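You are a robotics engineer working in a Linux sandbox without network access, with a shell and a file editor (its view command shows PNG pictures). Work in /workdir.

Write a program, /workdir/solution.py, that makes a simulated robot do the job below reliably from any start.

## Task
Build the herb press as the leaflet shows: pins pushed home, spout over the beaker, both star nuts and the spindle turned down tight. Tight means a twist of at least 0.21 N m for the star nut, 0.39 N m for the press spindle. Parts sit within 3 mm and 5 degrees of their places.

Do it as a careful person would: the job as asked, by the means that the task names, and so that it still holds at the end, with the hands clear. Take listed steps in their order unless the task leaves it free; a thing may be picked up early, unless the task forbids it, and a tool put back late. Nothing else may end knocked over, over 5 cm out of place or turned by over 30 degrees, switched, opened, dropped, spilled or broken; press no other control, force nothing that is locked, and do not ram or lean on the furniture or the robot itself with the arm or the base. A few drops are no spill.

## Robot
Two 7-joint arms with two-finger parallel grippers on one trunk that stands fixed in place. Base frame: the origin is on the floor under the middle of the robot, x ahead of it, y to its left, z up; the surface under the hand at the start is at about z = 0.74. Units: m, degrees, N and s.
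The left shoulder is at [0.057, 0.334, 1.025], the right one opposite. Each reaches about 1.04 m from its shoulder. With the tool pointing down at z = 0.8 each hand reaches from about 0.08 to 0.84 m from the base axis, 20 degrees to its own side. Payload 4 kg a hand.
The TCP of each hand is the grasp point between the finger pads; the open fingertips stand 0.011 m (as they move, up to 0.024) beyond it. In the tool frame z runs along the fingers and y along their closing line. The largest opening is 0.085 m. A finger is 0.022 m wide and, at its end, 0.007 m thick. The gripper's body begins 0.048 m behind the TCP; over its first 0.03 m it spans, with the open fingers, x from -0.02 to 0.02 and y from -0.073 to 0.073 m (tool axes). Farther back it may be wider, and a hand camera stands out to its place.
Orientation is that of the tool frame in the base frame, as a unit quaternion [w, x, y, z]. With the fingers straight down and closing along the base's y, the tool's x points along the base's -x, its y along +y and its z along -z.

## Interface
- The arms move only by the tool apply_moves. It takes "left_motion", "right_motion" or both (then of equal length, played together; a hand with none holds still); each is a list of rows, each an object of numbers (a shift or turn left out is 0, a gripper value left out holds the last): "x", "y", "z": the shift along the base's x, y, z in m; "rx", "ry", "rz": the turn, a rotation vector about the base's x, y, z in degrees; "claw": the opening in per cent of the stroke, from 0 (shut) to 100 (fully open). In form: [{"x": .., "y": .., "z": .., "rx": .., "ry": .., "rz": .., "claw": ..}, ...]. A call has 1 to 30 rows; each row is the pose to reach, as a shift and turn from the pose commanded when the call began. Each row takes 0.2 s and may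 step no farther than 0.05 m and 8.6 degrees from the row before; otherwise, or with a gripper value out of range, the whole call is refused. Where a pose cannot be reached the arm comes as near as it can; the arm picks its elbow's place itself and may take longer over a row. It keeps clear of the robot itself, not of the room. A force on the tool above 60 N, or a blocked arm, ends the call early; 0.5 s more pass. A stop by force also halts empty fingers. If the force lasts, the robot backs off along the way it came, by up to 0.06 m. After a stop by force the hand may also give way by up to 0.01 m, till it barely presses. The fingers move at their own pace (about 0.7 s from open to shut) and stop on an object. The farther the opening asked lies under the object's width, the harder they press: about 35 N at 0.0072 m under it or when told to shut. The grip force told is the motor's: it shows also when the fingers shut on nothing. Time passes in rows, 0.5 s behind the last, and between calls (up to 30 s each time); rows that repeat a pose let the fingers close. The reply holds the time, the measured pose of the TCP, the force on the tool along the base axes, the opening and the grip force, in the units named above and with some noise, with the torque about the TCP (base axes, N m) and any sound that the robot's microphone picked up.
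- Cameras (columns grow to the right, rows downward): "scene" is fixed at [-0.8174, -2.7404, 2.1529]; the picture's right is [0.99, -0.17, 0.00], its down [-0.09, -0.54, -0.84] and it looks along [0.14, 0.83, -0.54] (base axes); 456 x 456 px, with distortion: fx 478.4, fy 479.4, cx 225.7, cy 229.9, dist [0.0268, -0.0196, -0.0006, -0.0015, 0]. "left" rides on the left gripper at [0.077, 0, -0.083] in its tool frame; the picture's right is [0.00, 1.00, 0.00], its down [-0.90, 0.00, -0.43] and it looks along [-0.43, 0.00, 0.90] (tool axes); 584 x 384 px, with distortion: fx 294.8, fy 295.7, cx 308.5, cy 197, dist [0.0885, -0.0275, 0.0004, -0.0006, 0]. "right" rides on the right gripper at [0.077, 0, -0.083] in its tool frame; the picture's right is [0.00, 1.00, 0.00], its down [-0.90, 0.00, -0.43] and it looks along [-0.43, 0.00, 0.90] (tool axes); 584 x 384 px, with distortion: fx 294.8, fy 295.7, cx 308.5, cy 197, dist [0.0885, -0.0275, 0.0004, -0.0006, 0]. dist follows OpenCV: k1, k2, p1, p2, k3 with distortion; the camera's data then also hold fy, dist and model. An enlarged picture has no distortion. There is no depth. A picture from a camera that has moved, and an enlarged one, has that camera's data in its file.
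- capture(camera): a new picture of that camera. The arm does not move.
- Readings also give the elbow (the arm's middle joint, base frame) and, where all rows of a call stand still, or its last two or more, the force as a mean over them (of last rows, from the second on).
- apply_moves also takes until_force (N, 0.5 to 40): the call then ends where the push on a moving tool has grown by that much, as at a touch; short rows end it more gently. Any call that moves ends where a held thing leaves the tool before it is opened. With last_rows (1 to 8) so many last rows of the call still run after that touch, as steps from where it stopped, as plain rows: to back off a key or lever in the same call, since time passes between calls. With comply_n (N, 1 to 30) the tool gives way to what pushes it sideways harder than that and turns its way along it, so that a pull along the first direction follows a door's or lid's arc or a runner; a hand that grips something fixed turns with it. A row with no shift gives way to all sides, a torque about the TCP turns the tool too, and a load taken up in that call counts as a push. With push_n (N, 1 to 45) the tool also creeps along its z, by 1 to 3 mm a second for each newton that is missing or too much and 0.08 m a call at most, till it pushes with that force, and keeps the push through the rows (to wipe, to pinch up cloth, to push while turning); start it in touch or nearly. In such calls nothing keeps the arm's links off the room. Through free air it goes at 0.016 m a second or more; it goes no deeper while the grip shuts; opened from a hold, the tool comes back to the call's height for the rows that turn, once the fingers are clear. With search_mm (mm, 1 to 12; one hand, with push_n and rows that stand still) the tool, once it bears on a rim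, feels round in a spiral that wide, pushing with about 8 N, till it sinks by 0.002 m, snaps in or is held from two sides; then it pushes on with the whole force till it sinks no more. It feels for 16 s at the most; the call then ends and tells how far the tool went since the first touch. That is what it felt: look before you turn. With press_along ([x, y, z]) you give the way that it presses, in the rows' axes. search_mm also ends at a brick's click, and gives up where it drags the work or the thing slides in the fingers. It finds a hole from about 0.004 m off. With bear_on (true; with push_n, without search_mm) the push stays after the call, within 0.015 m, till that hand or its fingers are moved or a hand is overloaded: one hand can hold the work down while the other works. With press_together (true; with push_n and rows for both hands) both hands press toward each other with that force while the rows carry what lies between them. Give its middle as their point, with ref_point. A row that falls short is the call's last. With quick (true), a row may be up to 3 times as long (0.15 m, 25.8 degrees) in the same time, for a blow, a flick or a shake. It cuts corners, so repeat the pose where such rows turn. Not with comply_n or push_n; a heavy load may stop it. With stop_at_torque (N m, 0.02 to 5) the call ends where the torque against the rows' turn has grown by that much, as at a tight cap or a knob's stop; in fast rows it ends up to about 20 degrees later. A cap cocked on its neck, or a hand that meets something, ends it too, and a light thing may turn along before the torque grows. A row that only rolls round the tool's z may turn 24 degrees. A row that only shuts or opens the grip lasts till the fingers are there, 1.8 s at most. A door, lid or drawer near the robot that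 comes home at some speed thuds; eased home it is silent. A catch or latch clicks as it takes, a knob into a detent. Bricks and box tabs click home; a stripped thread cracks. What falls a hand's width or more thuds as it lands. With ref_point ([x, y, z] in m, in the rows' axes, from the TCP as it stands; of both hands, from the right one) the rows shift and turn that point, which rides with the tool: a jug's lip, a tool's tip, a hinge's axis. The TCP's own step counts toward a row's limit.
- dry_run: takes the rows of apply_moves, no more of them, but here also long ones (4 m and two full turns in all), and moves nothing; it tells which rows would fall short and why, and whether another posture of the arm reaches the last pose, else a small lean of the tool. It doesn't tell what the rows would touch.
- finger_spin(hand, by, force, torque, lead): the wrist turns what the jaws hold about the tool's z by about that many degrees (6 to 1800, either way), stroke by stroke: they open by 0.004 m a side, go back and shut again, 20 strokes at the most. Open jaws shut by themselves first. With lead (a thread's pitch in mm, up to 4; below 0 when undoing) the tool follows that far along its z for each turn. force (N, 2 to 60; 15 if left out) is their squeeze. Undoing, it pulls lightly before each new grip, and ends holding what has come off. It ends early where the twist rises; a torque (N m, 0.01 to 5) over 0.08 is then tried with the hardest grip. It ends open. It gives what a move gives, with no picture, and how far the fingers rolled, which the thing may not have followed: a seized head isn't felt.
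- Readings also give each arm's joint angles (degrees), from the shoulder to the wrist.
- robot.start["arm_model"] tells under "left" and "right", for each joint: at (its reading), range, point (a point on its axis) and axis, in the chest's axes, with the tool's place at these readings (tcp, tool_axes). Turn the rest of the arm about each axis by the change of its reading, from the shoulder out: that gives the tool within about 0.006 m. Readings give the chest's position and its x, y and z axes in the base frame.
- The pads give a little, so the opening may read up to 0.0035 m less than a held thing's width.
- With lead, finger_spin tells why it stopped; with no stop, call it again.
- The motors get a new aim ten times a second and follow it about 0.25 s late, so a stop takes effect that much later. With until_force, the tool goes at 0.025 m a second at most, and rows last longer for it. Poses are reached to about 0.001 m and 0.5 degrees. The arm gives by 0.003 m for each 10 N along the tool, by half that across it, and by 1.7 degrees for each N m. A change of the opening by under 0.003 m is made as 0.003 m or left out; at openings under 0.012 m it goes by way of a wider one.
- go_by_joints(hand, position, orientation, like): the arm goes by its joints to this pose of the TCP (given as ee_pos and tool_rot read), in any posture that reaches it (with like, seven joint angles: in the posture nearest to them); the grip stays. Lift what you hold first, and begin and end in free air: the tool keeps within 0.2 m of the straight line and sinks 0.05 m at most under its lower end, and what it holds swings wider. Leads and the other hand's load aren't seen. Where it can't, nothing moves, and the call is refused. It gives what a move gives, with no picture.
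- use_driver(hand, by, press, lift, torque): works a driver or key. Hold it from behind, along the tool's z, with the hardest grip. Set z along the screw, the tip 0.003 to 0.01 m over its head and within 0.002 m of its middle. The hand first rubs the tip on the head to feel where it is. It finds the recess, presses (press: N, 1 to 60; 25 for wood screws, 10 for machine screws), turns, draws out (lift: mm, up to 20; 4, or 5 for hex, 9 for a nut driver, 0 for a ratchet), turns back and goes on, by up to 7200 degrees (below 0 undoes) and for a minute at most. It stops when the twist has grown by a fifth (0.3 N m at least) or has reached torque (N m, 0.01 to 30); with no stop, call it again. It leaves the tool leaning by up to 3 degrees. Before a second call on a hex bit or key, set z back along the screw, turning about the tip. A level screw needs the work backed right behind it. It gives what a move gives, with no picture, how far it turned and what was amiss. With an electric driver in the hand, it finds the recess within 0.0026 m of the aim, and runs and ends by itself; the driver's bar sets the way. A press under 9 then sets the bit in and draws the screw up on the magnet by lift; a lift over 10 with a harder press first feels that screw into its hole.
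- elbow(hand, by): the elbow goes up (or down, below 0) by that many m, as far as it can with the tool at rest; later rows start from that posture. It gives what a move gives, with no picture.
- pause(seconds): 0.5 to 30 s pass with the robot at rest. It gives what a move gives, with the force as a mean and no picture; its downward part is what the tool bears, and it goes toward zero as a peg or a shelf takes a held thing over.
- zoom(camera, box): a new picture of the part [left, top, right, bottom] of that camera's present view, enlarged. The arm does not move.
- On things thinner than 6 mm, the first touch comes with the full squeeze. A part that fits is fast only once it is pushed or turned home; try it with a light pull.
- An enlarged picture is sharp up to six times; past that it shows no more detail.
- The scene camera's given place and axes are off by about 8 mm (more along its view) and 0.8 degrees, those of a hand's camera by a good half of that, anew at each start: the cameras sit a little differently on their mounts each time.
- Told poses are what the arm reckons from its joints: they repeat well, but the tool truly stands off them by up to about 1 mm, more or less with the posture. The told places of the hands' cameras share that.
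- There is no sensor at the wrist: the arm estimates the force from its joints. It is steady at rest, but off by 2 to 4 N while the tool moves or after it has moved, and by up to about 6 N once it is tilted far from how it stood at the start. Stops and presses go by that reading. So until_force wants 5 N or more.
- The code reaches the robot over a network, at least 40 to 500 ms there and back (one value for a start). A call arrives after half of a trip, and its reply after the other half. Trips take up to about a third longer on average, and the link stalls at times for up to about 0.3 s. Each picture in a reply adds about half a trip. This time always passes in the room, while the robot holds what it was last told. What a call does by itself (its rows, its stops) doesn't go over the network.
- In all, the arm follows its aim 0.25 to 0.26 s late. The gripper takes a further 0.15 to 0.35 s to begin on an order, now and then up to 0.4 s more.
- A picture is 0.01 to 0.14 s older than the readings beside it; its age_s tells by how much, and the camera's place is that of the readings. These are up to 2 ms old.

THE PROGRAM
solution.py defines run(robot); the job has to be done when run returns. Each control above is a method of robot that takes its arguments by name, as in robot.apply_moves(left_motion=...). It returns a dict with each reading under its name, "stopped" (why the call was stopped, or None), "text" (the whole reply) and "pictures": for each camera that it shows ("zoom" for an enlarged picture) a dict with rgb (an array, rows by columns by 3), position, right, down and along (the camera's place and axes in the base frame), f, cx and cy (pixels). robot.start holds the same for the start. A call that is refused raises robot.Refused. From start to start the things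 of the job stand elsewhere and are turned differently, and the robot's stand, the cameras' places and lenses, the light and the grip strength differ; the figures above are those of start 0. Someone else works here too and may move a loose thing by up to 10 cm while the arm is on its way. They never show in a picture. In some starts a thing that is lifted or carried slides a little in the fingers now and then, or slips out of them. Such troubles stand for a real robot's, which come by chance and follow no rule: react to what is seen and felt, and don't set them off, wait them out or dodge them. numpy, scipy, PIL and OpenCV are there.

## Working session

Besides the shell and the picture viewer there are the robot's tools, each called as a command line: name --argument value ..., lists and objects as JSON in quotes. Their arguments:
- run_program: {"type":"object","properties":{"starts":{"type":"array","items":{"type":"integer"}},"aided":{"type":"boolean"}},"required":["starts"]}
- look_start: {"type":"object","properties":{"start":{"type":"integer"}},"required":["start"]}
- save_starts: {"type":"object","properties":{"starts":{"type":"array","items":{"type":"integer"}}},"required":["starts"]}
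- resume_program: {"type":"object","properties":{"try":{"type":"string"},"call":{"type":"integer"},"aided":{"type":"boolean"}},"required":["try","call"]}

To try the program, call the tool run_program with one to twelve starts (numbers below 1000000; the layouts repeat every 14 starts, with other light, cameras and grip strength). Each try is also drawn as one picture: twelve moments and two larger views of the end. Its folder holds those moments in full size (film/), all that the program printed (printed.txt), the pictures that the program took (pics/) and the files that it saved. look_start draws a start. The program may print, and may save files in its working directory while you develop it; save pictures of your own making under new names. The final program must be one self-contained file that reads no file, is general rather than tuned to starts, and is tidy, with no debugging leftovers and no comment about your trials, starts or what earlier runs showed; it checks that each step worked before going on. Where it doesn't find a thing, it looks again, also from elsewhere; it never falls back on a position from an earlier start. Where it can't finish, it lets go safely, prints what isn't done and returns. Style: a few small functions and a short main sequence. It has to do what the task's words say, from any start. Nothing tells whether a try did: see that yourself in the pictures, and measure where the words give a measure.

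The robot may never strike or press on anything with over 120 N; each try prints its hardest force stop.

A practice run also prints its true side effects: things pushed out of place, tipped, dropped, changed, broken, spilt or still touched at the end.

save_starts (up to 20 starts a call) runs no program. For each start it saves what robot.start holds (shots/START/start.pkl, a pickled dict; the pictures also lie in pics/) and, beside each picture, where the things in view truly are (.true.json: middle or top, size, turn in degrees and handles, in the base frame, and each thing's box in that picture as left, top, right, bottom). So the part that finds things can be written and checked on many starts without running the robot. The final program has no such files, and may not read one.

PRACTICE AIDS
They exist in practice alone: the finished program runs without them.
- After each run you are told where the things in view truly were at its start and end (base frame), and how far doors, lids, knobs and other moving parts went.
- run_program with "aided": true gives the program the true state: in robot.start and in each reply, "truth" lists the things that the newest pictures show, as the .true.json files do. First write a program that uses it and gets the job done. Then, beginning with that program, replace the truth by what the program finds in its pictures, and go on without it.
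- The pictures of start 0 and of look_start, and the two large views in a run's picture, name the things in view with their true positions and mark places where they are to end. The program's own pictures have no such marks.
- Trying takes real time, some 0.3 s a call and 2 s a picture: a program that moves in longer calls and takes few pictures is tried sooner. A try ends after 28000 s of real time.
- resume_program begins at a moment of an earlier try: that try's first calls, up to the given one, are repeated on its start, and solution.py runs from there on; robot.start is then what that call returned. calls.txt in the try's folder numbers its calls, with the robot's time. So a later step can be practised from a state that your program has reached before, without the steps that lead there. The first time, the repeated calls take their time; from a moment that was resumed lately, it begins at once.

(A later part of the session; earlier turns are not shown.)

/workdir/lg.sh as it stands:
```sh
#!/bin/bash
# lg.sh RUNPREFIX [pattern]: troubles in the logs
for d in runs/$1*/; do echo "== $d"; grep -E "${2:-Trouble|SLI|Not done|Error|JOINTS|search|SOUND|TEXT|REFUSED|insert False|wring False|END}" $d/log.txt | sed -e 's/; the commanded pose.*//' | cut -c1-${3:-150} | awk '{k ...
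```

run_program --starts '[80,73,79,81,82,83,70,77]'

```text
start 80: the program ran to its end; ended at 3046 s after 1368 calls; force stops 0; side effects: none; picture: runs/038_start80/film.png
truly, at the start (base frame, m): locking pin middle [0.53, -0.342, 0.757], turned -65.0 degrees; locking pin middle [0.554, -0.392, 0.757], turned -65.0 degrees; small beaker middle [0.646, -0.311, 0.765], turned 28.0 degrees; juice pan middle [0.804, -0.191, 0.756], turned 93.0 degrees; perforated basket middle [0.664, -0.408, 0.775], turned 25.0 degrees; pressure plate middle [0.639, -0.2, 0.756], turned -47.0 degrees; press crossbar middle [0.512, 0.032, 0.748], turned 100.0 degrees; star nut middle [0.501, 0.25, 0.75], turned 59.0 degrees; star nut middle [0.561, 0.186, 0.75], turned 149.0 degrees; press spindle middle [0.846, 0.393, 0.751], turned 174.0 degrees; pin cradle middle [0.537, -0.37, 0.749], turned -64.0 degrees; herb press base middle [0.666, 0.0, 0.774], turned -90.0 degrees
truly, at the end (base frame, m): steel upright middle [0.698, -0.08, 0.841], turned -92.0 degrees; locking pin middle [0.687, -0.08, 0.774], turned -91.0 degrees; steel upright middle [0.698, 0.08, 0.841], turned -92.0 degrees; small beaker middle [0.608, 0.0, 0.776], turned 59.0 degrees; juice pan middle [0.682, 0.0, 0.816], turned -90.0 degrees; perforated basket middle [0.699, 0.0, 0.846], turned 47.0 degrees; pressure plate middle [0.699, 0.001, 0.882], turned 22.0 degrees; press crossbar middle [0.699, 0.0, 0.912], turned -90.0 degrees; star nut middle [0.698, -0.08, 0.93], turned 136.0 degrees; star nut middle [0.698, 0.08, 0.93], turned 81.0 degrees; press spindle middle [0.699, 0.0, 0.943], turned 6.0 degrees; pin cradle middle [0.537, -0.37, 0.749], turned -64.0 degrees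; drilled rest middle [0.742, 0.31, 0.76], turned -99.0 degrees; herb press base middle [0.666, 0.0, 0.774], turned -90.0 degrees
The press is built; the nuts and the spindle are tight.

start 73: the program ran to its end; ended at 2327 s after 1269 calls; force stops 0; side effects: none; picture: runs/038_start73/film.png
truly, at the start (base frame, m): steel upright middle [0.78, 0.339, 0.838], turned -108.0 degrees; locking pin middle [0.595, -0.398, 0.757], turned -104.0 degrees; steel upright middle [0.763, 0.287, 0.838], turned -108.0 degrees; locking pin middle [0.582, -0.452, 0.757], turned -104.0 degrees; small beaker middle [0.521, -0.138, 0.765], turned 174.0 degrees; juice pan middle [0.769, -0.257, 0.756], turned 100.0 degrees; perforated basket middle [0.745, -0.457, 0.775], turned 59.0 degrees; pressure plate middle [0.597, -0.24, 0.756], turned 86.0 degrees; press crossbar middle [0.495, 0.121, 0.748], turned -116.0 degrees; star nut middle [0.497, -0.047, 0.75], turned 135.0 degrees; star nut middle [0.54, 0.267, 0.75], turned -80.0 degrees; press spindle middle [0.804, 0.007, 0.751], turned 84.0 degrees; pin cradle middle [0.583, -0.425, 0.749], turned -103.0 degrees; herb press base middle [0.666, -0.05, 0.774], turned -90.0 degrees
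truly, at the end (base frame, m): steel upright middle [0.698, -0.129, 0.841], turned -90.0 degrees; steel upright middle [0.698, 0.03, 0.841], turned -92.0 degrees; locking pin middle [0.686, -0.13, 0.774], turned -89.0 degrees; small beaker middle [0.608, -0.05, 0.776], turned -156.0 degrees; juice pan middle [0.682, -0.049, 0.816], turned -90.0 degrees; perforated basket middle [0.698, -0.049, 0.846], turned 120.0 degrees; pressure plate middle [0.698, -0.048, 0.882], turned 21.0 degrees; press crossbar middle [0.699, -0.05, 0.912], turned -90.0 degrees; star nut middle [0.698, 0.03, 0.93], turned 62.0 degrees; star nut middle [0.698, -0.129, 0.93], turned 16.0 degrees; press spindle middle [0.699, -0.05, 0.943], turned 165.0 degrees; pin cradle middle [0.584, -0.424, 0.749], turned -103.0 degrees; drilled rest middle [0.754, 0.258, 0.76], turned -108.0 degrees; herb press base middle [0.666, -0.05, 0.774], turned -90.0 degrees
The press is built; the nuts and the spindle are tight.

start 79: the program ran to its end; ended at 2162 s after 1190 calls; force stops 0; side effects: none; picture: runs/038_start79/film.png
truly, at the start (base frame, m): steel upright middle [0.606, 0.373, 0.838], turned -91.0 degrees; locking pin middle [0.4, -0.248, 0.757], turned -98.0 degrees; steel upright middle [0.605, 0.318, 0.838], turned -91.0 degrees; locking pin middle [0.393, -0.303, 0.757], turned -98.0 degrees; small beaker middle [0.67, -0.093, 0.765], turned -114.0 degrees; juice pan middle [0.618, -0.244, 0.756], turned -86.0 degrees; perforated basket middle [0.51, -0.463, 0.775], turned -171.0 degrees; pressure plate middle [0.36, -0.109, 0.756], turned 126.0 degrees; press crossbar middle [0.342, 0.171, 0.748], turned 80.0 degrees; star nut middle [0.42, 0.237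, 0.75], turned -127.0 degrees; star nut middle [0.36, 0.037, 0.75], turned -175.0 degrees; press spindle middle [0.495, 0.355, 0.751], turned 91.0 degrees; herb press base middle [0.516, 0.0, 0.774], turned -90.0 degrees; drilled rest middle [0.605, 0.288, 0.76], turned -91.0 degrees; pin cradle middle [0.391, -0.276, 0.749], turned -97.0 degrees; leaflet middle [0.839, -0.009, 0.873], turned -92.0 degrees
truly, at the end (base frame, m): steel upright middle [0.548, -0.08, 0.841], turned -92.0 degrees; locking pin middle [0.537, 0.08, 0.774], turned -91.0 degrees; steel upright middle [0.548, 0.08, 0.841], turned 88.0 degrees; locking pin middle [0.536, -0.08, 0.774], turned -91.0 degrees; small beaker middle [0.459, 0.0, 0.776], turned -44.0 degrees; juice pan middle [0.531, 0.001, 0.816], turned -90.0 degrees; perforated basket middle [0.548, 0.001, 0.846], turned -156.0 degrees; pressure plate middle [0.547, 0.002, 0.882], turned -179.0 degrees; press crossbar middle [0.549, 0.0, 0.912], turned 90.0 degrees; star nut middle [0.548, -0.08, 0.93], turned -65.0 degrees; star nut middle [0.548, 0.08, 0.93], turned -144.0 degrees; press spindle middle [0.549, 0.0, 0.943], turned -10.0 degrees; pin cradle middle [0.391, -0.275, 0.749], turned -97.0 degrees; drilled rest middle [0.605, 0.288, 0.76], turned -91.0 degrees; herb press base middle [0.516, 0.0, 0.774], turned -90.0 degrees
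The press is built; the nuts and the spindle are tight.

start 81: the program ran to its end; ended at 2850 s after 1284 calls; force stops 0; side effects: none; picture: runs/038_start81/film.png
truly, at the start (base frame, m): steel upright middle [0.617, 0.291, 0.838], turned -90.0 degrees; locking pin middle [0.427, -0.394, 0.757], turned -92.0 degrees; steel upright middle [0.617, 0.236, 0.838], turned -90.0 degrees; locking pin middle [0.426, -0.45, 0.757], turned -92.0 degrees; small beaker middle [0.433, -0.278, 0.765], turned -145.0 degrees; juice pan middle [0.597, -0.256, 0.756], turned -80.0 degrees; perforated basket middle [0.594, -0.511, 0.775], turned 95.0 degrees; pressure plate middle [0.767, -0.346, 0.756], turned 17.0 degrees; press crossbar middle [0.477, 0.291, 0.748], turned 61.0 degrees; star nut middle [0.502, 0.158, 0.75], turned 3.0 degrees; press spindle middle [0.788, 0.274, 0.751], turned -93.0 degrees; pin cradle middle [0.421, -0.422, 0.749], turned -92.0 degrees; drilled rest middle [0.618, 0.206, 0.76], turned -90.0 degrees; herb press base middle [0.566, -0.05, 0.774], turned -90.0 degrees; leaflet middle [0.841, -0.046, 0.873], turned -95.0 degrees
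truly, at the end (base frame, m): steel upright middle [0.598, 0.03, 0.841], turned -91.0 degrees; locking pin middle [0.586, 0.03, 0.774], turned -91.0 degrees; steel upright middle [0.598, -0.13, 0.841], turned -92.0 degrees; locking pin middle [0.587, -0.13, 0.774], turned -91.0 degrees; small beaker middle [0.508, -0.049, 0.776], turned 51.0 degrees; juice pan middle [0.582, -0.049, 0.816], turned -90.0 degrees; perforated basket middle [0.599, -0.049, 0.846], turned 69.0 degrees; pressure plate middle [0.598, -0.048, 0.882], turned 100.0 degrees; press crossbar middle [0.599, -0.05, 0.912], turned 90.0 degrees; star nut middle [0.598, -0.13, 0.93], turned 58.0 degrees; star nut middle [0.598, 0.03, 0.93], turned 135.0 degrees; press spindle middle [0.879, 0.248, 0.751], turned -83.0 degrees; drilled rest middle [0.618, 0.206, 0.76], turned -90.0 degrees; pin cradle middle [0.421, -0.422, 0.749], turned -92.0 degrees; herb press base middle [0.566, -0.05, 0.774], turned -90.0 degrees
Not done: spindle

start 82: the program ran to its end; ended at 2619 s after 1496 calls; force stops 0; side effects: none; picture: runs/038_start82/film.png
truly, at the start (base frame, m): steel upright middle [0.629, 0.462, 0.838], turned -96.0 degrees; locking pin middle [0.475, -0.203, 0.757], turned -110.0 degrees; steel upright middle [0.623, 0.407, 0.838], turned -96.0 degrees; locking pin middle [0.456, -0.256, 0.757], turned -110.0 degrees; small beaker middle [0.423, -0.395, 0.765], turned 105.0 degrees; juice pan middle [0.708, -0.194, 0.756], turned -170.0 degrees; perforated basket middle [0.515, -0.473, 0.775], turned 14.0 degrees; pressure plate middle [0.573, -0.28, 0.756], turned -94.0 degrees; press crossbar middle [0.475, 0.307, 0.748], turned 86.0 degrees; star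 nut middle [0.702, -0.015, 0.75], turned 152.0 degrees; press spindle middle [0.738, 0.269, 0.751], turned -87.0 degrees; pin cradle middle [0.46, -0.229, 0.749], turned -110.0 degrees; herb press base middle [0.565, 0.05, 0.774], turned -90.0 degrees; drilled rest middle [0.62, 0.377, 0.76], turned -96.0 degrees
truly, at the end (base frame, m): steel upright middle [0.598, -0.03, 0.841], turned -92.0 degrees; locking pin middle [0.587, 0.13, 0.774], turned -91.0 degrees; steel upright middle [0.598, 0.13, 0.841], turned -92.0 degrees; locking pin middle [0.587, -0.03, 0.774], turned -91.0 degrees; small beaker middle [0.508, 0.05, 0.776], turned 76.0 degrees; juice pan middle [0.582, 0.05, 0.816], turned -90.0 degrees; perforated basket middle [0.599, 0.05, 0.846], turned 97.0 degrees; pressure plate middle [0.6, 0.05, 0.882], turned -24.0 degrees; press crossbar middle [0.599, 0.05, 0.912], turned 90.0 degrees; star nut middle [0.598, -0.03, 0.93], turned 72.0 degrees; star nut middle [0.598, 0.13, 0.93], turned -169.0 degrees; press spindle middle [0.599, 0.061, 0.931], turned 10.0 degrees; pin cradle middle [0.461, -0.227, 0.749], turned -110.0 degrees; drilled rest middle [0.62, 0.377, 0.76], turned -96.0 degrees; herb press base middle [0.566, 0.05, 0.774], turned -90.0 degrees
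Not done: spindle

start 83: the program ran to its end; ended at 2447 s after 1254 calls; force stops 0; side effects: none; picture: runs/038_start83/film.png
truly, at the start (base frame, m): steel upright middle [0.738, 0.415, 0.838], turned -90.0 degrees; locking pin middle [0.572, -0.27, 0.757], turned -88.0 degrees; steel upright middle [0.738, 0.36, 0.838], turned -90.0 degrees; locking pin middle [0.574, -0.326, 0.757], turned -88.0 degrees; small beaker middle [0.483, -0.287, 0.765], turned 28.0 degrees; juice pan middle [0.71, -0.202, 0.756], turned -153.0 degrees; perforated basket middle [0.72, -0.361, 0.775], turned 69.0 degrees; pressure plate middle [0.483, 0.02, 0.756], turned 138.0 degrees; press crossbar middle [0.83, 0.307, 0.748], turned -92.0 degrees; star nut middle [0.472, 0.295, 0.75], turned -59.0 degrees; star nut middle [0.629, 0.348, 0.75], turned -123.0 degrees; press spindle middle [0.546, 0.465, 0.751], turned 88.0 degrees; pin cradle middle [0.568, -0.3, 0.749], turned -87.0 degrees; herb press base middle [0.666, 0.05, 0.774], turned -90.0 degrees; drilled rest middle [0.738, 0.33, 0.76], turned -90.0 degrees
truly, at the end (base frame, m): steel upright middle [0.698, -0.03, 0.841], turned -92.0 degrees; locking pin middle [0.687, 0.13, 0.774], turned -91.0 degrees; steel upright middle [0.698, 0.13, 0.841], turned -92.0 degrees; locking pin middle [0.687, -0.03, 0.774], turned -91.0 degrees; small beaker middle [0.608, 0.051, 0.776], turned 1.0 degrees; juice pan middle [0.682, 0.05, 0.816], turned -90.0 degrees; perforated basket middle [0.699, 0.05, 0.846], turned 118.0 degrees; pressure plate middle [0.699, 0.05, 0.882], turned -133.0 degrees; press crossbar middle [0.698, 0.05, 0.912], turned -90.0 degrees; star nut middle [0.697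, 0.13, 0.93], turned 26.0 degrees; star nut middle [0.697, -0.03, 0.93], turned -106.0 degrees; press spindle middle [0.697, 0.05, 0.943], turned 7.0 degrees; pin cradle middle [0.568, -0.299, 0.749], turned -87.0 degrees; drilled rest middle [0.738, 0.33, 0.76], turned -90.0 degrees; herb press base middle [0.666, 0.05, 0.774], turned -90.0 degrees
The press is built; the nuts and the spindle are tight.

start 70: the program ran to its end; ended at 1865 s after 1143 calls; force stops 0; side effects: none; picture: runs/038_start70/film.png
truly, at the start (base frame, m): steel upright middle [0.653, 0.509, 0.838], turned -81.0 degrees; locking pin middle [0.478, -0.28, 0.757], turned -109.0 degrees; steel upright middle [0.662, 0.454, 0.838], turned -81.0 degrees; locking pin middle [0.46, -0.333, 0.757], turned -109.0 degrees; small beaker middle [0.415, -0.013, 0.765], turned 7.0 degrees; juice pan middle [0.591, -0.12, 0.756], turned -95.0 degrees; perforated basket middle [0.611, -0.251, 0.775], turned 106.0 degrees; pressure plate middle [0.438, -0.144, 0.756], turned -110.0 degrees; press crossbar middle [0.374, 0.134, 0.748], turned -102.0 degrees; star nut middle [0.599, 0.266, 0.75], turned -150.0 degrees; star nut middle [0.773, 0.265, 0.75], turned 130.0 degrees; press spindle middle [0.502, 0.419, 0.751], turned -108.0 degrees; herb press base middle [0.566, 0.1, 0.774], turned -90.0 degrees; pin cradle middle [0.464, -0.305, 0.749], turned -109.0 degrees; drilled rest middle [0.667, 0.425, 0.76], turned -81.0 degrees
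truly, at the end (base frame, m): steel upright middle [0.598, 0.02, 0.841], turned -90.0 degrees; locking pin middle [0.587, 0.18, 0.774], turned -91.0 degrees; steel upright middle [0.598, 0.18, 0.841], turned 87.0 degrees; locking pin middle [0.586, 0.02, 0.774], turned -90.0 degrees; small beaker middle [0.509, 0.101, 0.776], turned -52.0 degrees; juice pan middle [0.582, 0.1, 0.816], turned -90.0 degrees; perforated basket middle [0.599, 0.099, 0.846], turned -173.0 degrees; pressure plate middle [0.599, 0.1, 0.882], turned 165.0 degrees; press crossbar middle [0.598, 0.101, 0.912], turned -90.0 degrees; star nut middle [0.598, 0.18, 0.93], turned 108.0 degrees; star nut middle [0.593, 0.018, 0.94], turned 164.0 degrees; press spindle middle [0.502, 0.42, 0.751], turned -108.0 degrees; pin cradle middle [0.464, -0.305, 0.749], turned -108.0 degrees; drilled rest middle [0.667, 0.425, 0.76], turned -81.0 degrees; herb press base middle [0.566, 0.1, 0.774], turned -90.0 degrees
Not done: nut, spindle

start 77: the program ran to its end; ended at 2246 s after 1155 calls; force stops 0; side effects: none; picture: runs/038_start77/film.png
truly, at the start (base frame, m): steel upright middle [0.714, 0.38, 0.838], turned -89.0 degrees; locking pin middle [0.627, -0.336, 0.757], turned -87.0 degrees; steel upright middle [0.715, 0.325, 0.838], turned -89.0 degrees; locking pin middle [0.63, -0.392, 0.757], turned -87.0 degrees; small beaker middle [0.436, -0.136, 0.765], turned -2.0 degrees; juice pan middle [0.692, -0.203, 0.756], turned 175.0 degrees; perforated basket middle [0.54, -0.182, 0.775], turned 96.0 degrees; pressure plate middle [0.415, -0.003, 0.756], turned -136.0 degrees; press crossbar middle [0.461, 0.193, 0.748], turned -75.0 degrees; star nut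 middle [0.582, 0.221, 0.75], turned -149.0 degrees; star nut middle [0.579, 0.364, 0.75], turned -21.0 degrees; press spindle middle [0.736, 0.501, 0.751], turned -156.0 degrees; herb press base middle [0.616, 0.05, 0.774], turned -90.0 degrees; drilled rest middle [0.715, 0.295, 0.76], turned -89.0 degrees
truly, at the end (base frame, m): steel upright middle [0.648, -0.03, 0.841], turned -92.0 degrees; locking pin middle [0.637, 0.13, 0.774], turned -92.0 degrees; steel upright middle [0.648, 0.13, 0.841], turned -92.0 degrees; locking pin middle [0.637, -0.03, 0.774], turned -91.0 degrees; small beaker middle [0.559, 0.05, 0.776], turned -7.0 degrees; juice pan middle [0.632, 0.05, 0.816], turned -90.0 degrees; perforated basket middle [0.649, 0.05, 0.846], turned -178.0 degrees; pressure plate middle [0.649, 0.05, 0.882], turned -62.0 degrees; press crossbar middle [0.649, 0.051, 0.912], turned 90.0 degrees; star nut middle [0.648, 0.13, 0.93], turned 145.0 degrees; star nut middle [0.648, -0.03, 0.93], turned 6.0 degrees; press spindle middle [0.649, 0.051, 0.943], turned 15.0 degrees; drilled rest middle [0.715, 0.295, 0.76], turned -89.0 degrees; pin cradle middle [0.623, -0.364, 0.749], turned -86.0 degrees; herb press base middle [0.616, 0.05, 0.774], turned -90.0 degrees
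The press is built; the nuts and the spindle are tight.
```

```bash
cd /workdir && ./lg.sh 038 "Trouble|SLI|Not done|Error|JOINTS|search|SOUND|TEXT|REFUSED|insert False|wring False|END|RELOC" 170
```

```text
== runs/038_start70/
[c241 t382 p46] stop {'push_n': 8, 'search_mm': 3} stopped in row 8 (right hand): it sank and bears again, or is held from two sides
[c753 t1229 p140] SLIP nut at [679.  19. 947.] from [774. 264. 740.] w 0.0 t since lift 11
Trouble: the nut has slipped out of the fingers.
Trouble: the nut is not where it was.
Trouble: the nut or the press is not where it should be.
Trouble: no loose nut is seen.
Not done: nut, spindle
[c1143 t1865 p210] END elbows [0.1341, 0.5759] cpu 240
== runs/038_start73/
[c144 t249 p23] RELOCATED spindle [759.53  13.34] -> [ 505.56 -394.04] cost 7.0
[c406 t640 p88] RELOCATED pan [ 751.47 -259.93] -> [ 703.19 -303.99] cost 3.4
[c824 t1414 p147]  wring False nut 0.29 0.43 0.49 0.19 0.33 0.63 0.36 0.36 w 28.9
[c1269 t2327 p181] END elbows [0.108, 0.603] cpu 259
== runs/038_start77/
[c1155 t2246 p167] END elbows [0.146, 0.596] cpu 121
== runs/038_start79/
[c286 t461 p59] stop {'push_n': 8, 'search_mm': 3} stopped in row 8 (right hand): it sank and bears again, or is held from two sides
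[c1190 t2161 p173] END elbows [0.1709, 0.663] cpu 136
== runs/038_start80/
[c144 t293 p24] stop {'push_n': 8, 'search_mm': 3} stopped in row 8 (left hand): it sank and bears again, or is held from two sides
[c169 t332 p31] SLID upright [-3.4 -0.3  2.8  0.2 -0.3  0.2] t since lift 7
[c378 t733 p86] RELOCATED pan [ 785.14 -191.43] -> [ 521.68 -170.84] cost 4.3
Trouble: the basket is not where it was.
[c495 t950 p113] SLID basket [ 3.3 -0.5 -3.1 -0.8  4.  -0.1] t since lift 7
[c803 t1609 p162]  wring False nut -0.08 -0.01 0.03 0.02 0.02 -0.04 -0.03 -0.09 w 28.5
[c880 t1813 p162]  wring False nut 0.13 0.11 0.23 0.22 0.29 0.13 0.23 0.16 w 28.9
[c1179 t2561 p187] RELOCATED spindle [841.64 348.66] -> [513.5  284.12] cost 10.4
[c1368 t3045 p202] END elbows [0.077, 0.5921] cpu 275
== runs/038_start81/
[c238 t484 p48] stop {'push_n': 8, 'search_mm': 3} stopped in row 8 (right hand): it sank and bears again, or is held from two sides
[c435 t879 p99] SLID plate [-0.6 -0.5 12.   0.3  0.6  0. ] t since lift 8
[c984 t2112 p157] SLID spindle [-17.8  -0.2  29.6   0.1 -10.   -0.1] t since lift 8
[c989 t2121 p159] SLID spindle [-18.1  -1.1  30.8   0.5 -24.5   0.4] t since lift 16
[c994 t2130 p161] SLID spindle [-21.4  -0.8  31.5   0.5 -10.5  -0.1] t since lift 25
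[c999 t2138 p163] SLID spindle [-19.2  -0.7  28.4   0.2   0.7   0.4] t since lift 34
Trouble: the spindle does not come free.
Trouble: no loose spindle is seen.
Trouble: the spindle is not where it was.
Not done: spindle
[c1284 t2849 p213] END elbows [0.1271, 0.6301] cpu 334
== runs/038_start82/
[c386 t607 p86] SLIP basket at [ 517. -473.  839.] from [ 515. -472.  741.] w 72.0 t since lift 7
Trouble: the basket has slipped out of the fingers.
[c499 t781 p110] SLIP plate at [ 574. -281.  777.] from [ 573. -282.  740.] w 0.0 t since lift 2
Trouble: the plate has slipped out of the fingers.
[c1109 t1876 p179] SLID spindle [ -6.1  -0.9   8.1  -0.2 -23.5   0.5] t since lift 5
[c1114 t1881 p181] SLID spindle [-9.9  0.2 17.7 -0.1  1.1 -0. ] t since lift 11
Trouble: the spindle or the press is not where it should be.
Trouble: the spindle is not where it was.
Trouble: the right hand met something on its way.
Not done: spindle
[c1496 t2619 p244] END elbows [0.1809, 0.6067] cpu 386
== runs/038_start83/
[c503 t810 p120] SLID crossbar [ 2.6  0.4 -3.3 -0.2  0.5  0.1] t since lift 6
[c526 t847 p125] RELOCATED crossbar [828.2  304.85] -> [507.44 109.82] cost 24.1
[c1254 t2446 p189] END elbows [0.104, 0.601] cpu 133
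```

```bash
cd /workdir && sed -n '/c753/,$p' runs/038_start70/log.txt | cut -c1-200 | head -50; echo; sed -n '/PLAN spindle/,$p' runs/038_start81/log.txt | cut -c1-200 | head -40; echo;  sed -n '/PLAN spindle/,$p' runs/038_start82/log.txt | cut -c1-200 | head -50; cat sf.py
```

```text
[c753 t1229 p140] stop {} stopped in row 10 (left hand): the held thing left the tool; the commanded pose is now the measured one
[c753 t1229 p140] SLIP nut at [679.  19. 947.] from [774. 264. 740.] w 0.0 t since lift 11
[c753 t1229 p140] FAILED in mount : the nut has slipped out of the fingers 
Trouble: the nut has slipped out of the fingers.
[c800 t1296 p148] found 7s base(597,100) leaflet(851,12) rest(666,425) cradle(463,-305) spindle(545,410) nut(695,41)
[c800 t1296 p148] PLAN nut left w 28.8 [695.24  41.04] [  0.   0. 161.] [  0.   0. 105.] cost 9.7 cpu 1.1
[c815 t1337 p149]  confirm 0.60 [ 3.  -1.7  0.   0.   0.   0.6] w40.3
[c818 t1341 p150]  confirm 0.57 [-3.   1.8 -4.7  2.   2.6  0.1] w40.3
[c822 t1346 p151] FAILED in confirm : the nut is not where it was {'nut': 0.45}
[c822 t1346 p151] FAILED in mount : the nut is not where it was 
Trouble: the nut is not where it was.
[c870 t1415 p159] found 6s base(597,99) leaflet(850,11) rest(665,425) cradle(462,-305) spindle(544,408) nut(694,41)
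[c870 t1415 p159] PLAN nut right w 28.8 [694.19  41.7 ] [ 24.   5. -78.] [  18.  -18. -135.] cost 11.5 cpu 1.1
[c886 t1455 p160]  confirm 0.71 [ 0.3 -1.7  0.   0.   0.   0.4] w40.3
[c889 t1459 p161]  confirm 0.71 [-0.4  1.6 -2.4  2.2  0.6 -0.1] w40.7
[c893 t1464 p162]  confirm 0.70 [ 0.2  0.5 -0.  -0.  -0.  -0.3] w28.5
[c915 t1492 p170]  observe 0.31 base 0.00 [-0.2 -0.1 -0.4  0.  -0.   0.1] base [597.39  99.79] 0.22
[c917 t1498 p170]  insert True [-0.1  0.9  2.4  0.5 -0.1 -0.2] F [ 0.7  0.  -0.3]
[c924 t1505 p172] FAILED in observe : the nut or the press is not where it should be {'base': 0.98, 'upright': 0.61, 'pin': 0.65, 'beaker': 0.81, 'pan': 0.91, 'basket': 0.81, 'plate': 0.93, 'crossbar'
[c924 t1505 p172] FAILED in mount : the nut or the press is not where it should be 
Trouble: the nut or the press is not where it should be.
[c964 t1560 p180] found 10s base(597,100) leaflet(850,11) rest(666,425) cradle(463,-305) spindle(545,408)
[c964 t1560 p180] FAILED in plan : no loose nut is seen 
[c964 t1560 p180] FAILED in mount : no loose nut is seen 
Trouble: no loose nut is seen.
[c1002 t1621 p188] found 10s base(597,99) leaflet(851,11) rest(666,425) cradle(463,-305) spindle(545,408) nut(595,18)
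[c1002 t1621 p188] PLAN nut left w 28.8 [595.08  18.2 ] [ -7. -10. 147.] [ -8.  -8. 135.] cost 6.5 cpu 1.6
[c1015 t1655 p189]  confirm 0.44 [ 0.1  0.3  7.5  4.7  4.7 17.1] w40.7
[c1018 t1659 p190] FAILED in confirm : the nut is not where it was {'nut': 0.44}
[c1018 t1659 p190] FAILED in mount : the nut is not where it was 
Trouble: the nut is not where it was.
[c1061 t1722 p198] found 9s base(597,99) leaflet(850,12) rest(665,425) cradle(463,-305) spindle(544,408) nut(595,18)
[c1061 t1722 p198] PLAN nut right w 28.8 [595.52  18.41] [   5.   -7. -178.] [   6.  -10. -150.] cost 6.6 cpu 1.3
[c1073 t1751 p199]  confirm 0.49 [ -0.8   0.3  -0.1   2.3   4.  -16. ] w40.7
[c1076 t1756 p200] FAILED in confirm : the nut is not where it was {'nut': 0.47}
[c1076 t1756 p200] FAILED in mount : the nut is not where it was 
Trouble: the nut is not where it was.
[c1119 t1816 p208] found 10s base(597,99) leaflet(851,11) rest(666,425) cradle(463,-305) spindle(545,409) nut(593,19)
[c1119 t1816 p208] PLAN nut right w 28.8 [593.05  19.31] [   8.   -7. -137.] [   6.  -10. -150.] cost 6.5 cpu 1.5
[c1131 t1847 p209]  confirm 0.51 [ 0.6 -1.1  6.2 -3.4  3.4  1.9] w40.3
[c1134 t1851 p210] FAILED in confirm : the nut is not where it was {'nut': 0.48}
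[c1134 t1851 p210] FAILED in mount : the nut is not where it was 
Trouble: the nut is not where it was.
Not done: nut, spindle
[c1143 t1865 p210] END elbows [0.1341, 0.5759] cpu 240

[c956 t2055 p152] PLAN spindle left w 16 [832.93 270.7 ] [  1. -30. 175.] [-55.  -5. 275.] cost 13.3 cpu 0.7
[c972 t2092 p153]  confirm 0.64 [-0.  -0.4  0.1 -0.1  0.   1.6] w27.6
[c975 t2098 p154]  confirm 0.55 [ 0.  -0.2 -0.3  0.1 -0.  -0.7] w27.6
[c979 t2105 p155]  confirm 0.68 [-5.5  1.9  2.8  0.5 -3.1  0. ] w15.2
[c984 t2112 p157] SLID spindle [-17.8  -0.2  29.6   0.1 -10.   -0.1] t since lift 8
[c989 t2121 p159] SLID spindle [-18.1  -1.1  30.8   0.5 -24.5   0.4] t since lift 16
[c994 t2130 p161] SLID spindle [-21.4  -0.8  31.5   0.5 -10.5  -0.1] t since lift 25
[c999 t2138 p163] SLID spindle [-19.2  -0.7  28.4   0.2   0.7   0.4] t since lift 34
[c999 t2138 p163] FAILED in mount : the spindle does not come free 
Trouble: the spindle does not come free.
[c1046 t2228 p171] found 31s base(598,-49) leaflet(842,-46) rest(617,205) cradle(420,-422)
[c1046 t2228 p171] FAILED in plan : no loose spindle is seen 
[c1046 t2228 p171] FAILED in mount : no loose spindle is seen 
Trouble: no loose spindle is seen.
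[c1084 t2327 p179] found 31s base(597,-50) leaflet(841,-46) rest(617,205) cradle(419,-422) spindle(479,-52)
[c1084 t2327 p179] PLAN spindle right w 25.8 [479.91 -52.35] [ 12.  -1. -96.] [   6.  -10. -150.] cost 4.0 cpu 1.1
[c1097 t2383 p180] FAILED in confirm : the spindle is not where it was {'spindle': 0.28}
[c1097 t2383 p180] FAILED in mount : the spindle is not where it was 
Trouble: the spindle is not where it was.
[c1138 t2459 p188] found 30s base(598,-50) leaflet(841,-46) rest(617,205) cradle(420,-422)
[c1138 t2459 p188] FAILED in plan : no loose spindle is seen 
[c1138 t2459 p188] FAILED in mount : no loose spindle is seen 
Trouble: no loose spindle is seen.
[c1177 t2558 p196] found 31s base(597,-50) leaflet(841,-46) rest(617,205) cradle(420,-422) spindle(479,-51)
[c1177 t2558 p196] PLAN spindle right w 25.8 [479.33 -51.48] [-12.   2. -99.] [ -3. -12. -15.] cost 5.0 cpu 1.0
[c1191 t2618 p197] FAILED in confirm : the spindle is not where it was {'spindle': 0.19}
[c1191 t2618 p197] FAILED in mount : the spindle is not where it was 
Trouble: the spindle is not where it was.
[c1235 t2701 p205] found 29s base(597,-50) leaflet(841,-46) rest(617,205) cradle(420,-422)
[c1235 t2701 p205] FAILED in plan : no loose spindle is seen 
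[c1235 t2701 p205] FAILED in mount : no loose spindle is seen 
Trouble: no loose spindle is seen.
[c1273 t2799 p213] found 30s base(598,-50) leaflet(841,-46) rest(617,205) cradle(420,-422)
[c1273 t2799 p213] FAILED in plan : no loose spindle is seen 
[c1273 t2799 p213] FAILED in mount : no loose spindle is seen 
Trouble: no loose spindle is seen.
Not done: spindle
[c1284 t2849 p213] END elbows [0.1271, 0.6301] cpu 334

[c1080 t1832 p174] PLAN spindle left w 16 [783.07 271.33] [  4. -30. 181.] [-55.  -5. 275.] cost 13.4 cpu 0.6
[c1097 t1861 p175]  confirm 0.68 [-0.  -0.1  0.2  0.1 -0.   0.8] w27.5
[c1100 t1865 p176]  confirm 0.64 [-0.1 -0.2  0.4  0.  -0.   0.7] w27.5
[c1104 t1870 p177]  confirm 0.71 [ 0.1  0.5 -0.   0.6 -0.1  0. ] w15.2
[c1109 t1876 p179] SLID spindle [ -6.1  -0.9   8.1  -0.2 -23.5   0.5] t since lift 5
[c1114 t1881 p181] SLID spindle [-9.9  0.2 17.7 -0.1  1.1 -0. ] t since lift 11
[c1136 t1908 p189]  observe 0.30 base 0.00 [-0.2 -0.3 -0.4 -0.   0.  -0. ] base [598.86  50.68] 0.08
[c1138 t1915 p189]  insert True [ 0.3 -0.5 -0.2  0.1 -0.2  0.1] F [ 0.8 -0.9  0.5]
[c1145 t1922 p191] FAILED in observe : the spindle or the press is not where it should be {'base': 0.97, 'upright': 0.65, 'pin': 0.0, 'beaker': 0.68, 'pan': 0.82, 'basket': 0.82, 'plate': 0.86, 'cross
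[c1145 t1922 p191] FAILED in mount : the spindle or the press is not where it should be 
Trouble: the spindle or the press is not where it should be.
[c1193 t1990 p199] found 21s base(598,50) leaflet(899,80) rest(619,378) cradle(460,-227) spindle(788,-20)
[c1207 t2044 p200] FAILED in confirm : the spindle is not where it was {'spindle': 0.24}
[c1207 t2044 p200] FAILED in relocate : the spindle is not where it was 
[c1207 t2044 p200] FAILED in plan : the spindle is not where it was 
[c1207 t2044 p200] FAILED in mount : the spindle is not where it was 
Trouble: the spindle is not where it was.
[c1251 t2108 p208] found 31s base(598,50) leaflet(900,80) rest(619,378) cradle(460,-227) spindle(632,399)
[c1251 t2108 p208] PLAN spindle left w 25.8 [632.77 399.74] [ 12.  -0. 268.] [ -6. -10. 150.] cost 3.2 cpu 0.5
[c1263 t2153 p209] FAILED in confirm : the spindle is not where it was {'spindle': 0.16}
[c1263 t2153 p209] FAILED in mount : the spindle is not where it was 
Trouble: the spindle is not where it was.
[c1302 t2205 p217] found 30s base(598,50) leaflet(899,79) rest(619,378) cradle(460,-227) spindle(786,63)
[c1315 t2257 p218] FAILED in confirm : the spindle is not where it was {'spindle': 0.24}
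[c1315 t2257 p218] FAILED in relocate : the spindle is not where it was 
[c1315 t2257 p218] FAILED in plan : the spindle is not where it was 
[c1315 t2257 p218] FAILED in mount : the spindle is not where it was 
Trouble: the spindle is not where it was.
[c1360 t2323 p226] found 28s base(598,50) leaflet(899,80) rest(620,378) cradle(460,-227) spindle(793,69)
[c1374 t2374 p227] FAILED in confirm : the spindle is not where it was {'spindle': 0.42}
[c1374 t2374 p227] FAILED in relocate : the spindle is not where it was 
[c1374 t2374 p227] FAILED in plan : the spindle is not where it was 
[c1374 t2374 p227] FAILED in mount : the spindle is not where it was 
Trouble: the spindle is not where it was.
[c1417 t2436 p235] found 28s base(533,50) leaflet(899,80) rest(619,378) cradle(460,-227) spindle(803,69)
[c1417 t2436 p235] PLAN spindle right w 16 [803.05  69.05] [  -2.  -47. -182.] [ 44.   8. -80.] cost 16.4 cpu 1.5
[c1428 t2485 p235] FAILED in mount : the right hand met something on its way 
Trouble: the right hand met something on its way.
[c1472 t2548 p243] found 29s base(597,50) leaflet(899,80) rest(619,378) cradle(460,-227) spindle(802,71)
[c1472 t2548 p243] PLAN spindle left w 25.8 [802.13  71.96] [-35.  -6.  96.] [-34.  -9. 105.] cost 19.0 cpu 1.4
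[c1487 t2602 p244] FAILED in confirm : the spindle is not where it was {'spindle': 0.38}
[c1487 t2602 p244] FAILED in mount : the spindle is not where it was 
Trouble: the spindle is not where it was.
Not done: spindle
[c1496 t2619 p244] END elbows [0.1809, 0.6067] cpu 386
exec(open('/workdir/devlib.py').read())
import os
run=[d for d in sorted(os.listdir('/workdir/runs')) if d.startswith(sys.argv[1])][0]
a=sys.argv[2:]; sc=1
if a[0]=='-s': sc=float(a[1]); a=a[2:]
ims=[]
for n in map(int,a):
    ims+=showfit(run,n,sc) if os.path.exists(f'/workdir/runs/{run}/f{n:03d}.pkl') else [cv2.resize(ld(f'/workdir/runs/{run}/p{n:03d}.pkl')['rgb'],None,fx=sc,fy=sc)]
sheet(ims,'/workdir/v/a.png',2 if len(ims)<=4 and sc>=1 else 3 if len(ims)<=6 else 4)
```

```bash
cd /workdir && python3 sf.py 038_start81 -s 0.8 153 154 155 156 157 158 && cp v/a.png v/b.png && python3 sf.py 038_start82 -s 0.8 177 178 179 180 181 188
```

```text
(no output)
```

View /workdir/v/b.png

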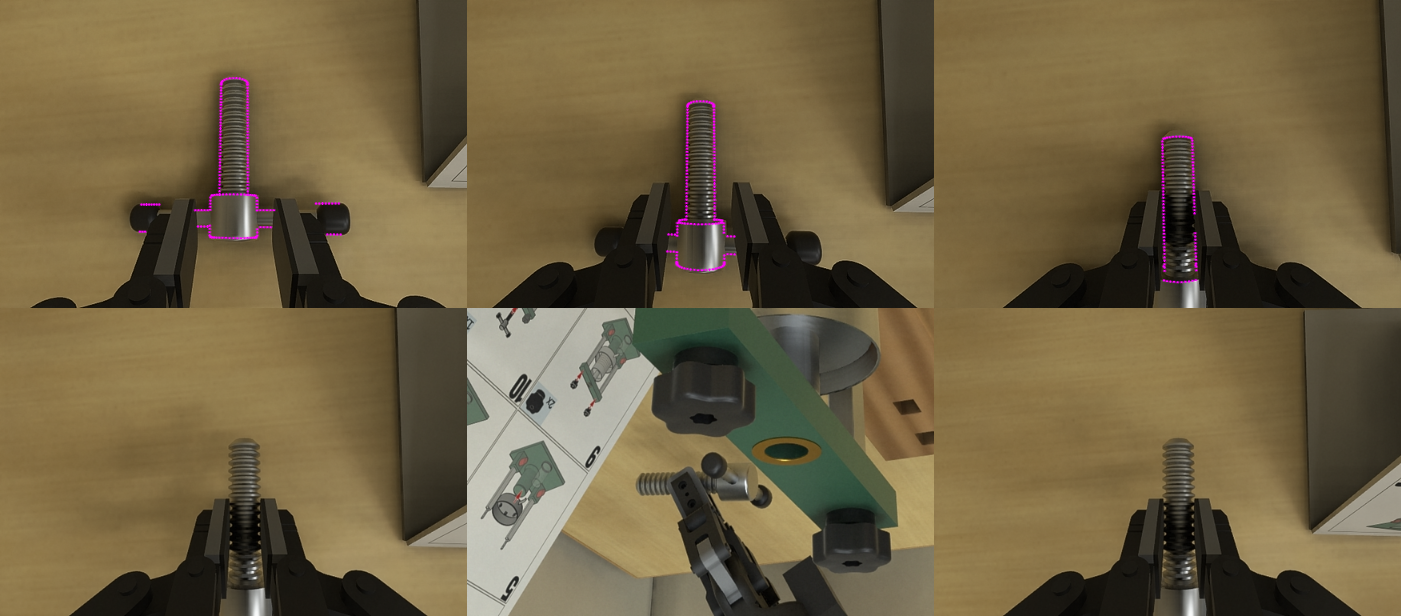

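View /workdir/v/a.png

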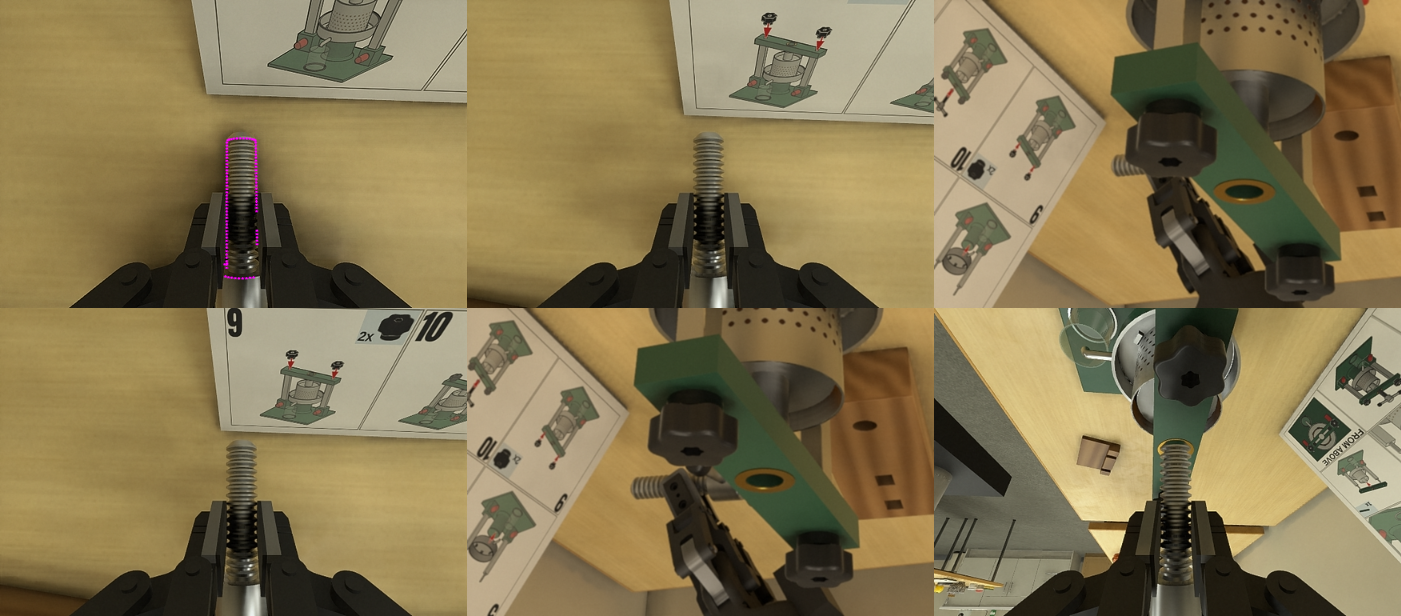

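```bash
cd /workdir && python3 sf.py 038_start70 -s 0.6 149 150 151 160 162 169 171 189; cat trk.py
```

```text
"""dev: test of Scene.track on saved in-hand pictures"""
exec(open('/workdir/devlib.py').read())
import os
np.set_printoptions(precision=0)
for run in sys.argv[1:]:
  seen=set()
  for f in sorted(glob.glob(f'/workdir/runs/{run}/f[0-9]*.pkl')):
    n=int(f[-7:-4]); d=ld(f)
    if len(d['pics'])!=2 or not any(len(m)==2 and m[0][0][0]=='p' for s,m in d['plays']): continue
    T,P,plays,O,d=refit(run,n); part=T[-1]
    if len(T) in seen: continue
    seen.add(len(T))
    for t,(k,p) in zip(T[:-1],d['after']): t.pose=p
    S=Scene(); S.things=T+O; tool=P[0].tool; start=part.pose; true=P[0].tool@P[0].arm.mount@inverse(d['pics'][0][2])@d['after'][-1][1]; print(run[4:],n,'%-8s'%part.kind,end=' '); t0=time.time()
    down=tool[:3,:3]@unit(tool[2,:3]*[-1,0,-1])/1000
    for pics_ in (P,P[:1]):
      for drop,sw in ((0,0),(8,0),(21,0),(10,-15)):
        part.pose=tool@frame(turn=(0,-sw,0))@inverse(tool)@frame(-drop*down)@start; m=S.track(part,tool,pics_)
        print('%s%.0f/%.0f'%('+' if m else '-',np.linalg.norm(part.centre-apply(true,part.middle))*1000,np.linalg.norm(turn_of(part.pose@inverse(true)))),end=' ')
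      print('|',end=' ')
    print('%.0fs'%(time.time()-t0),flush=True)
```

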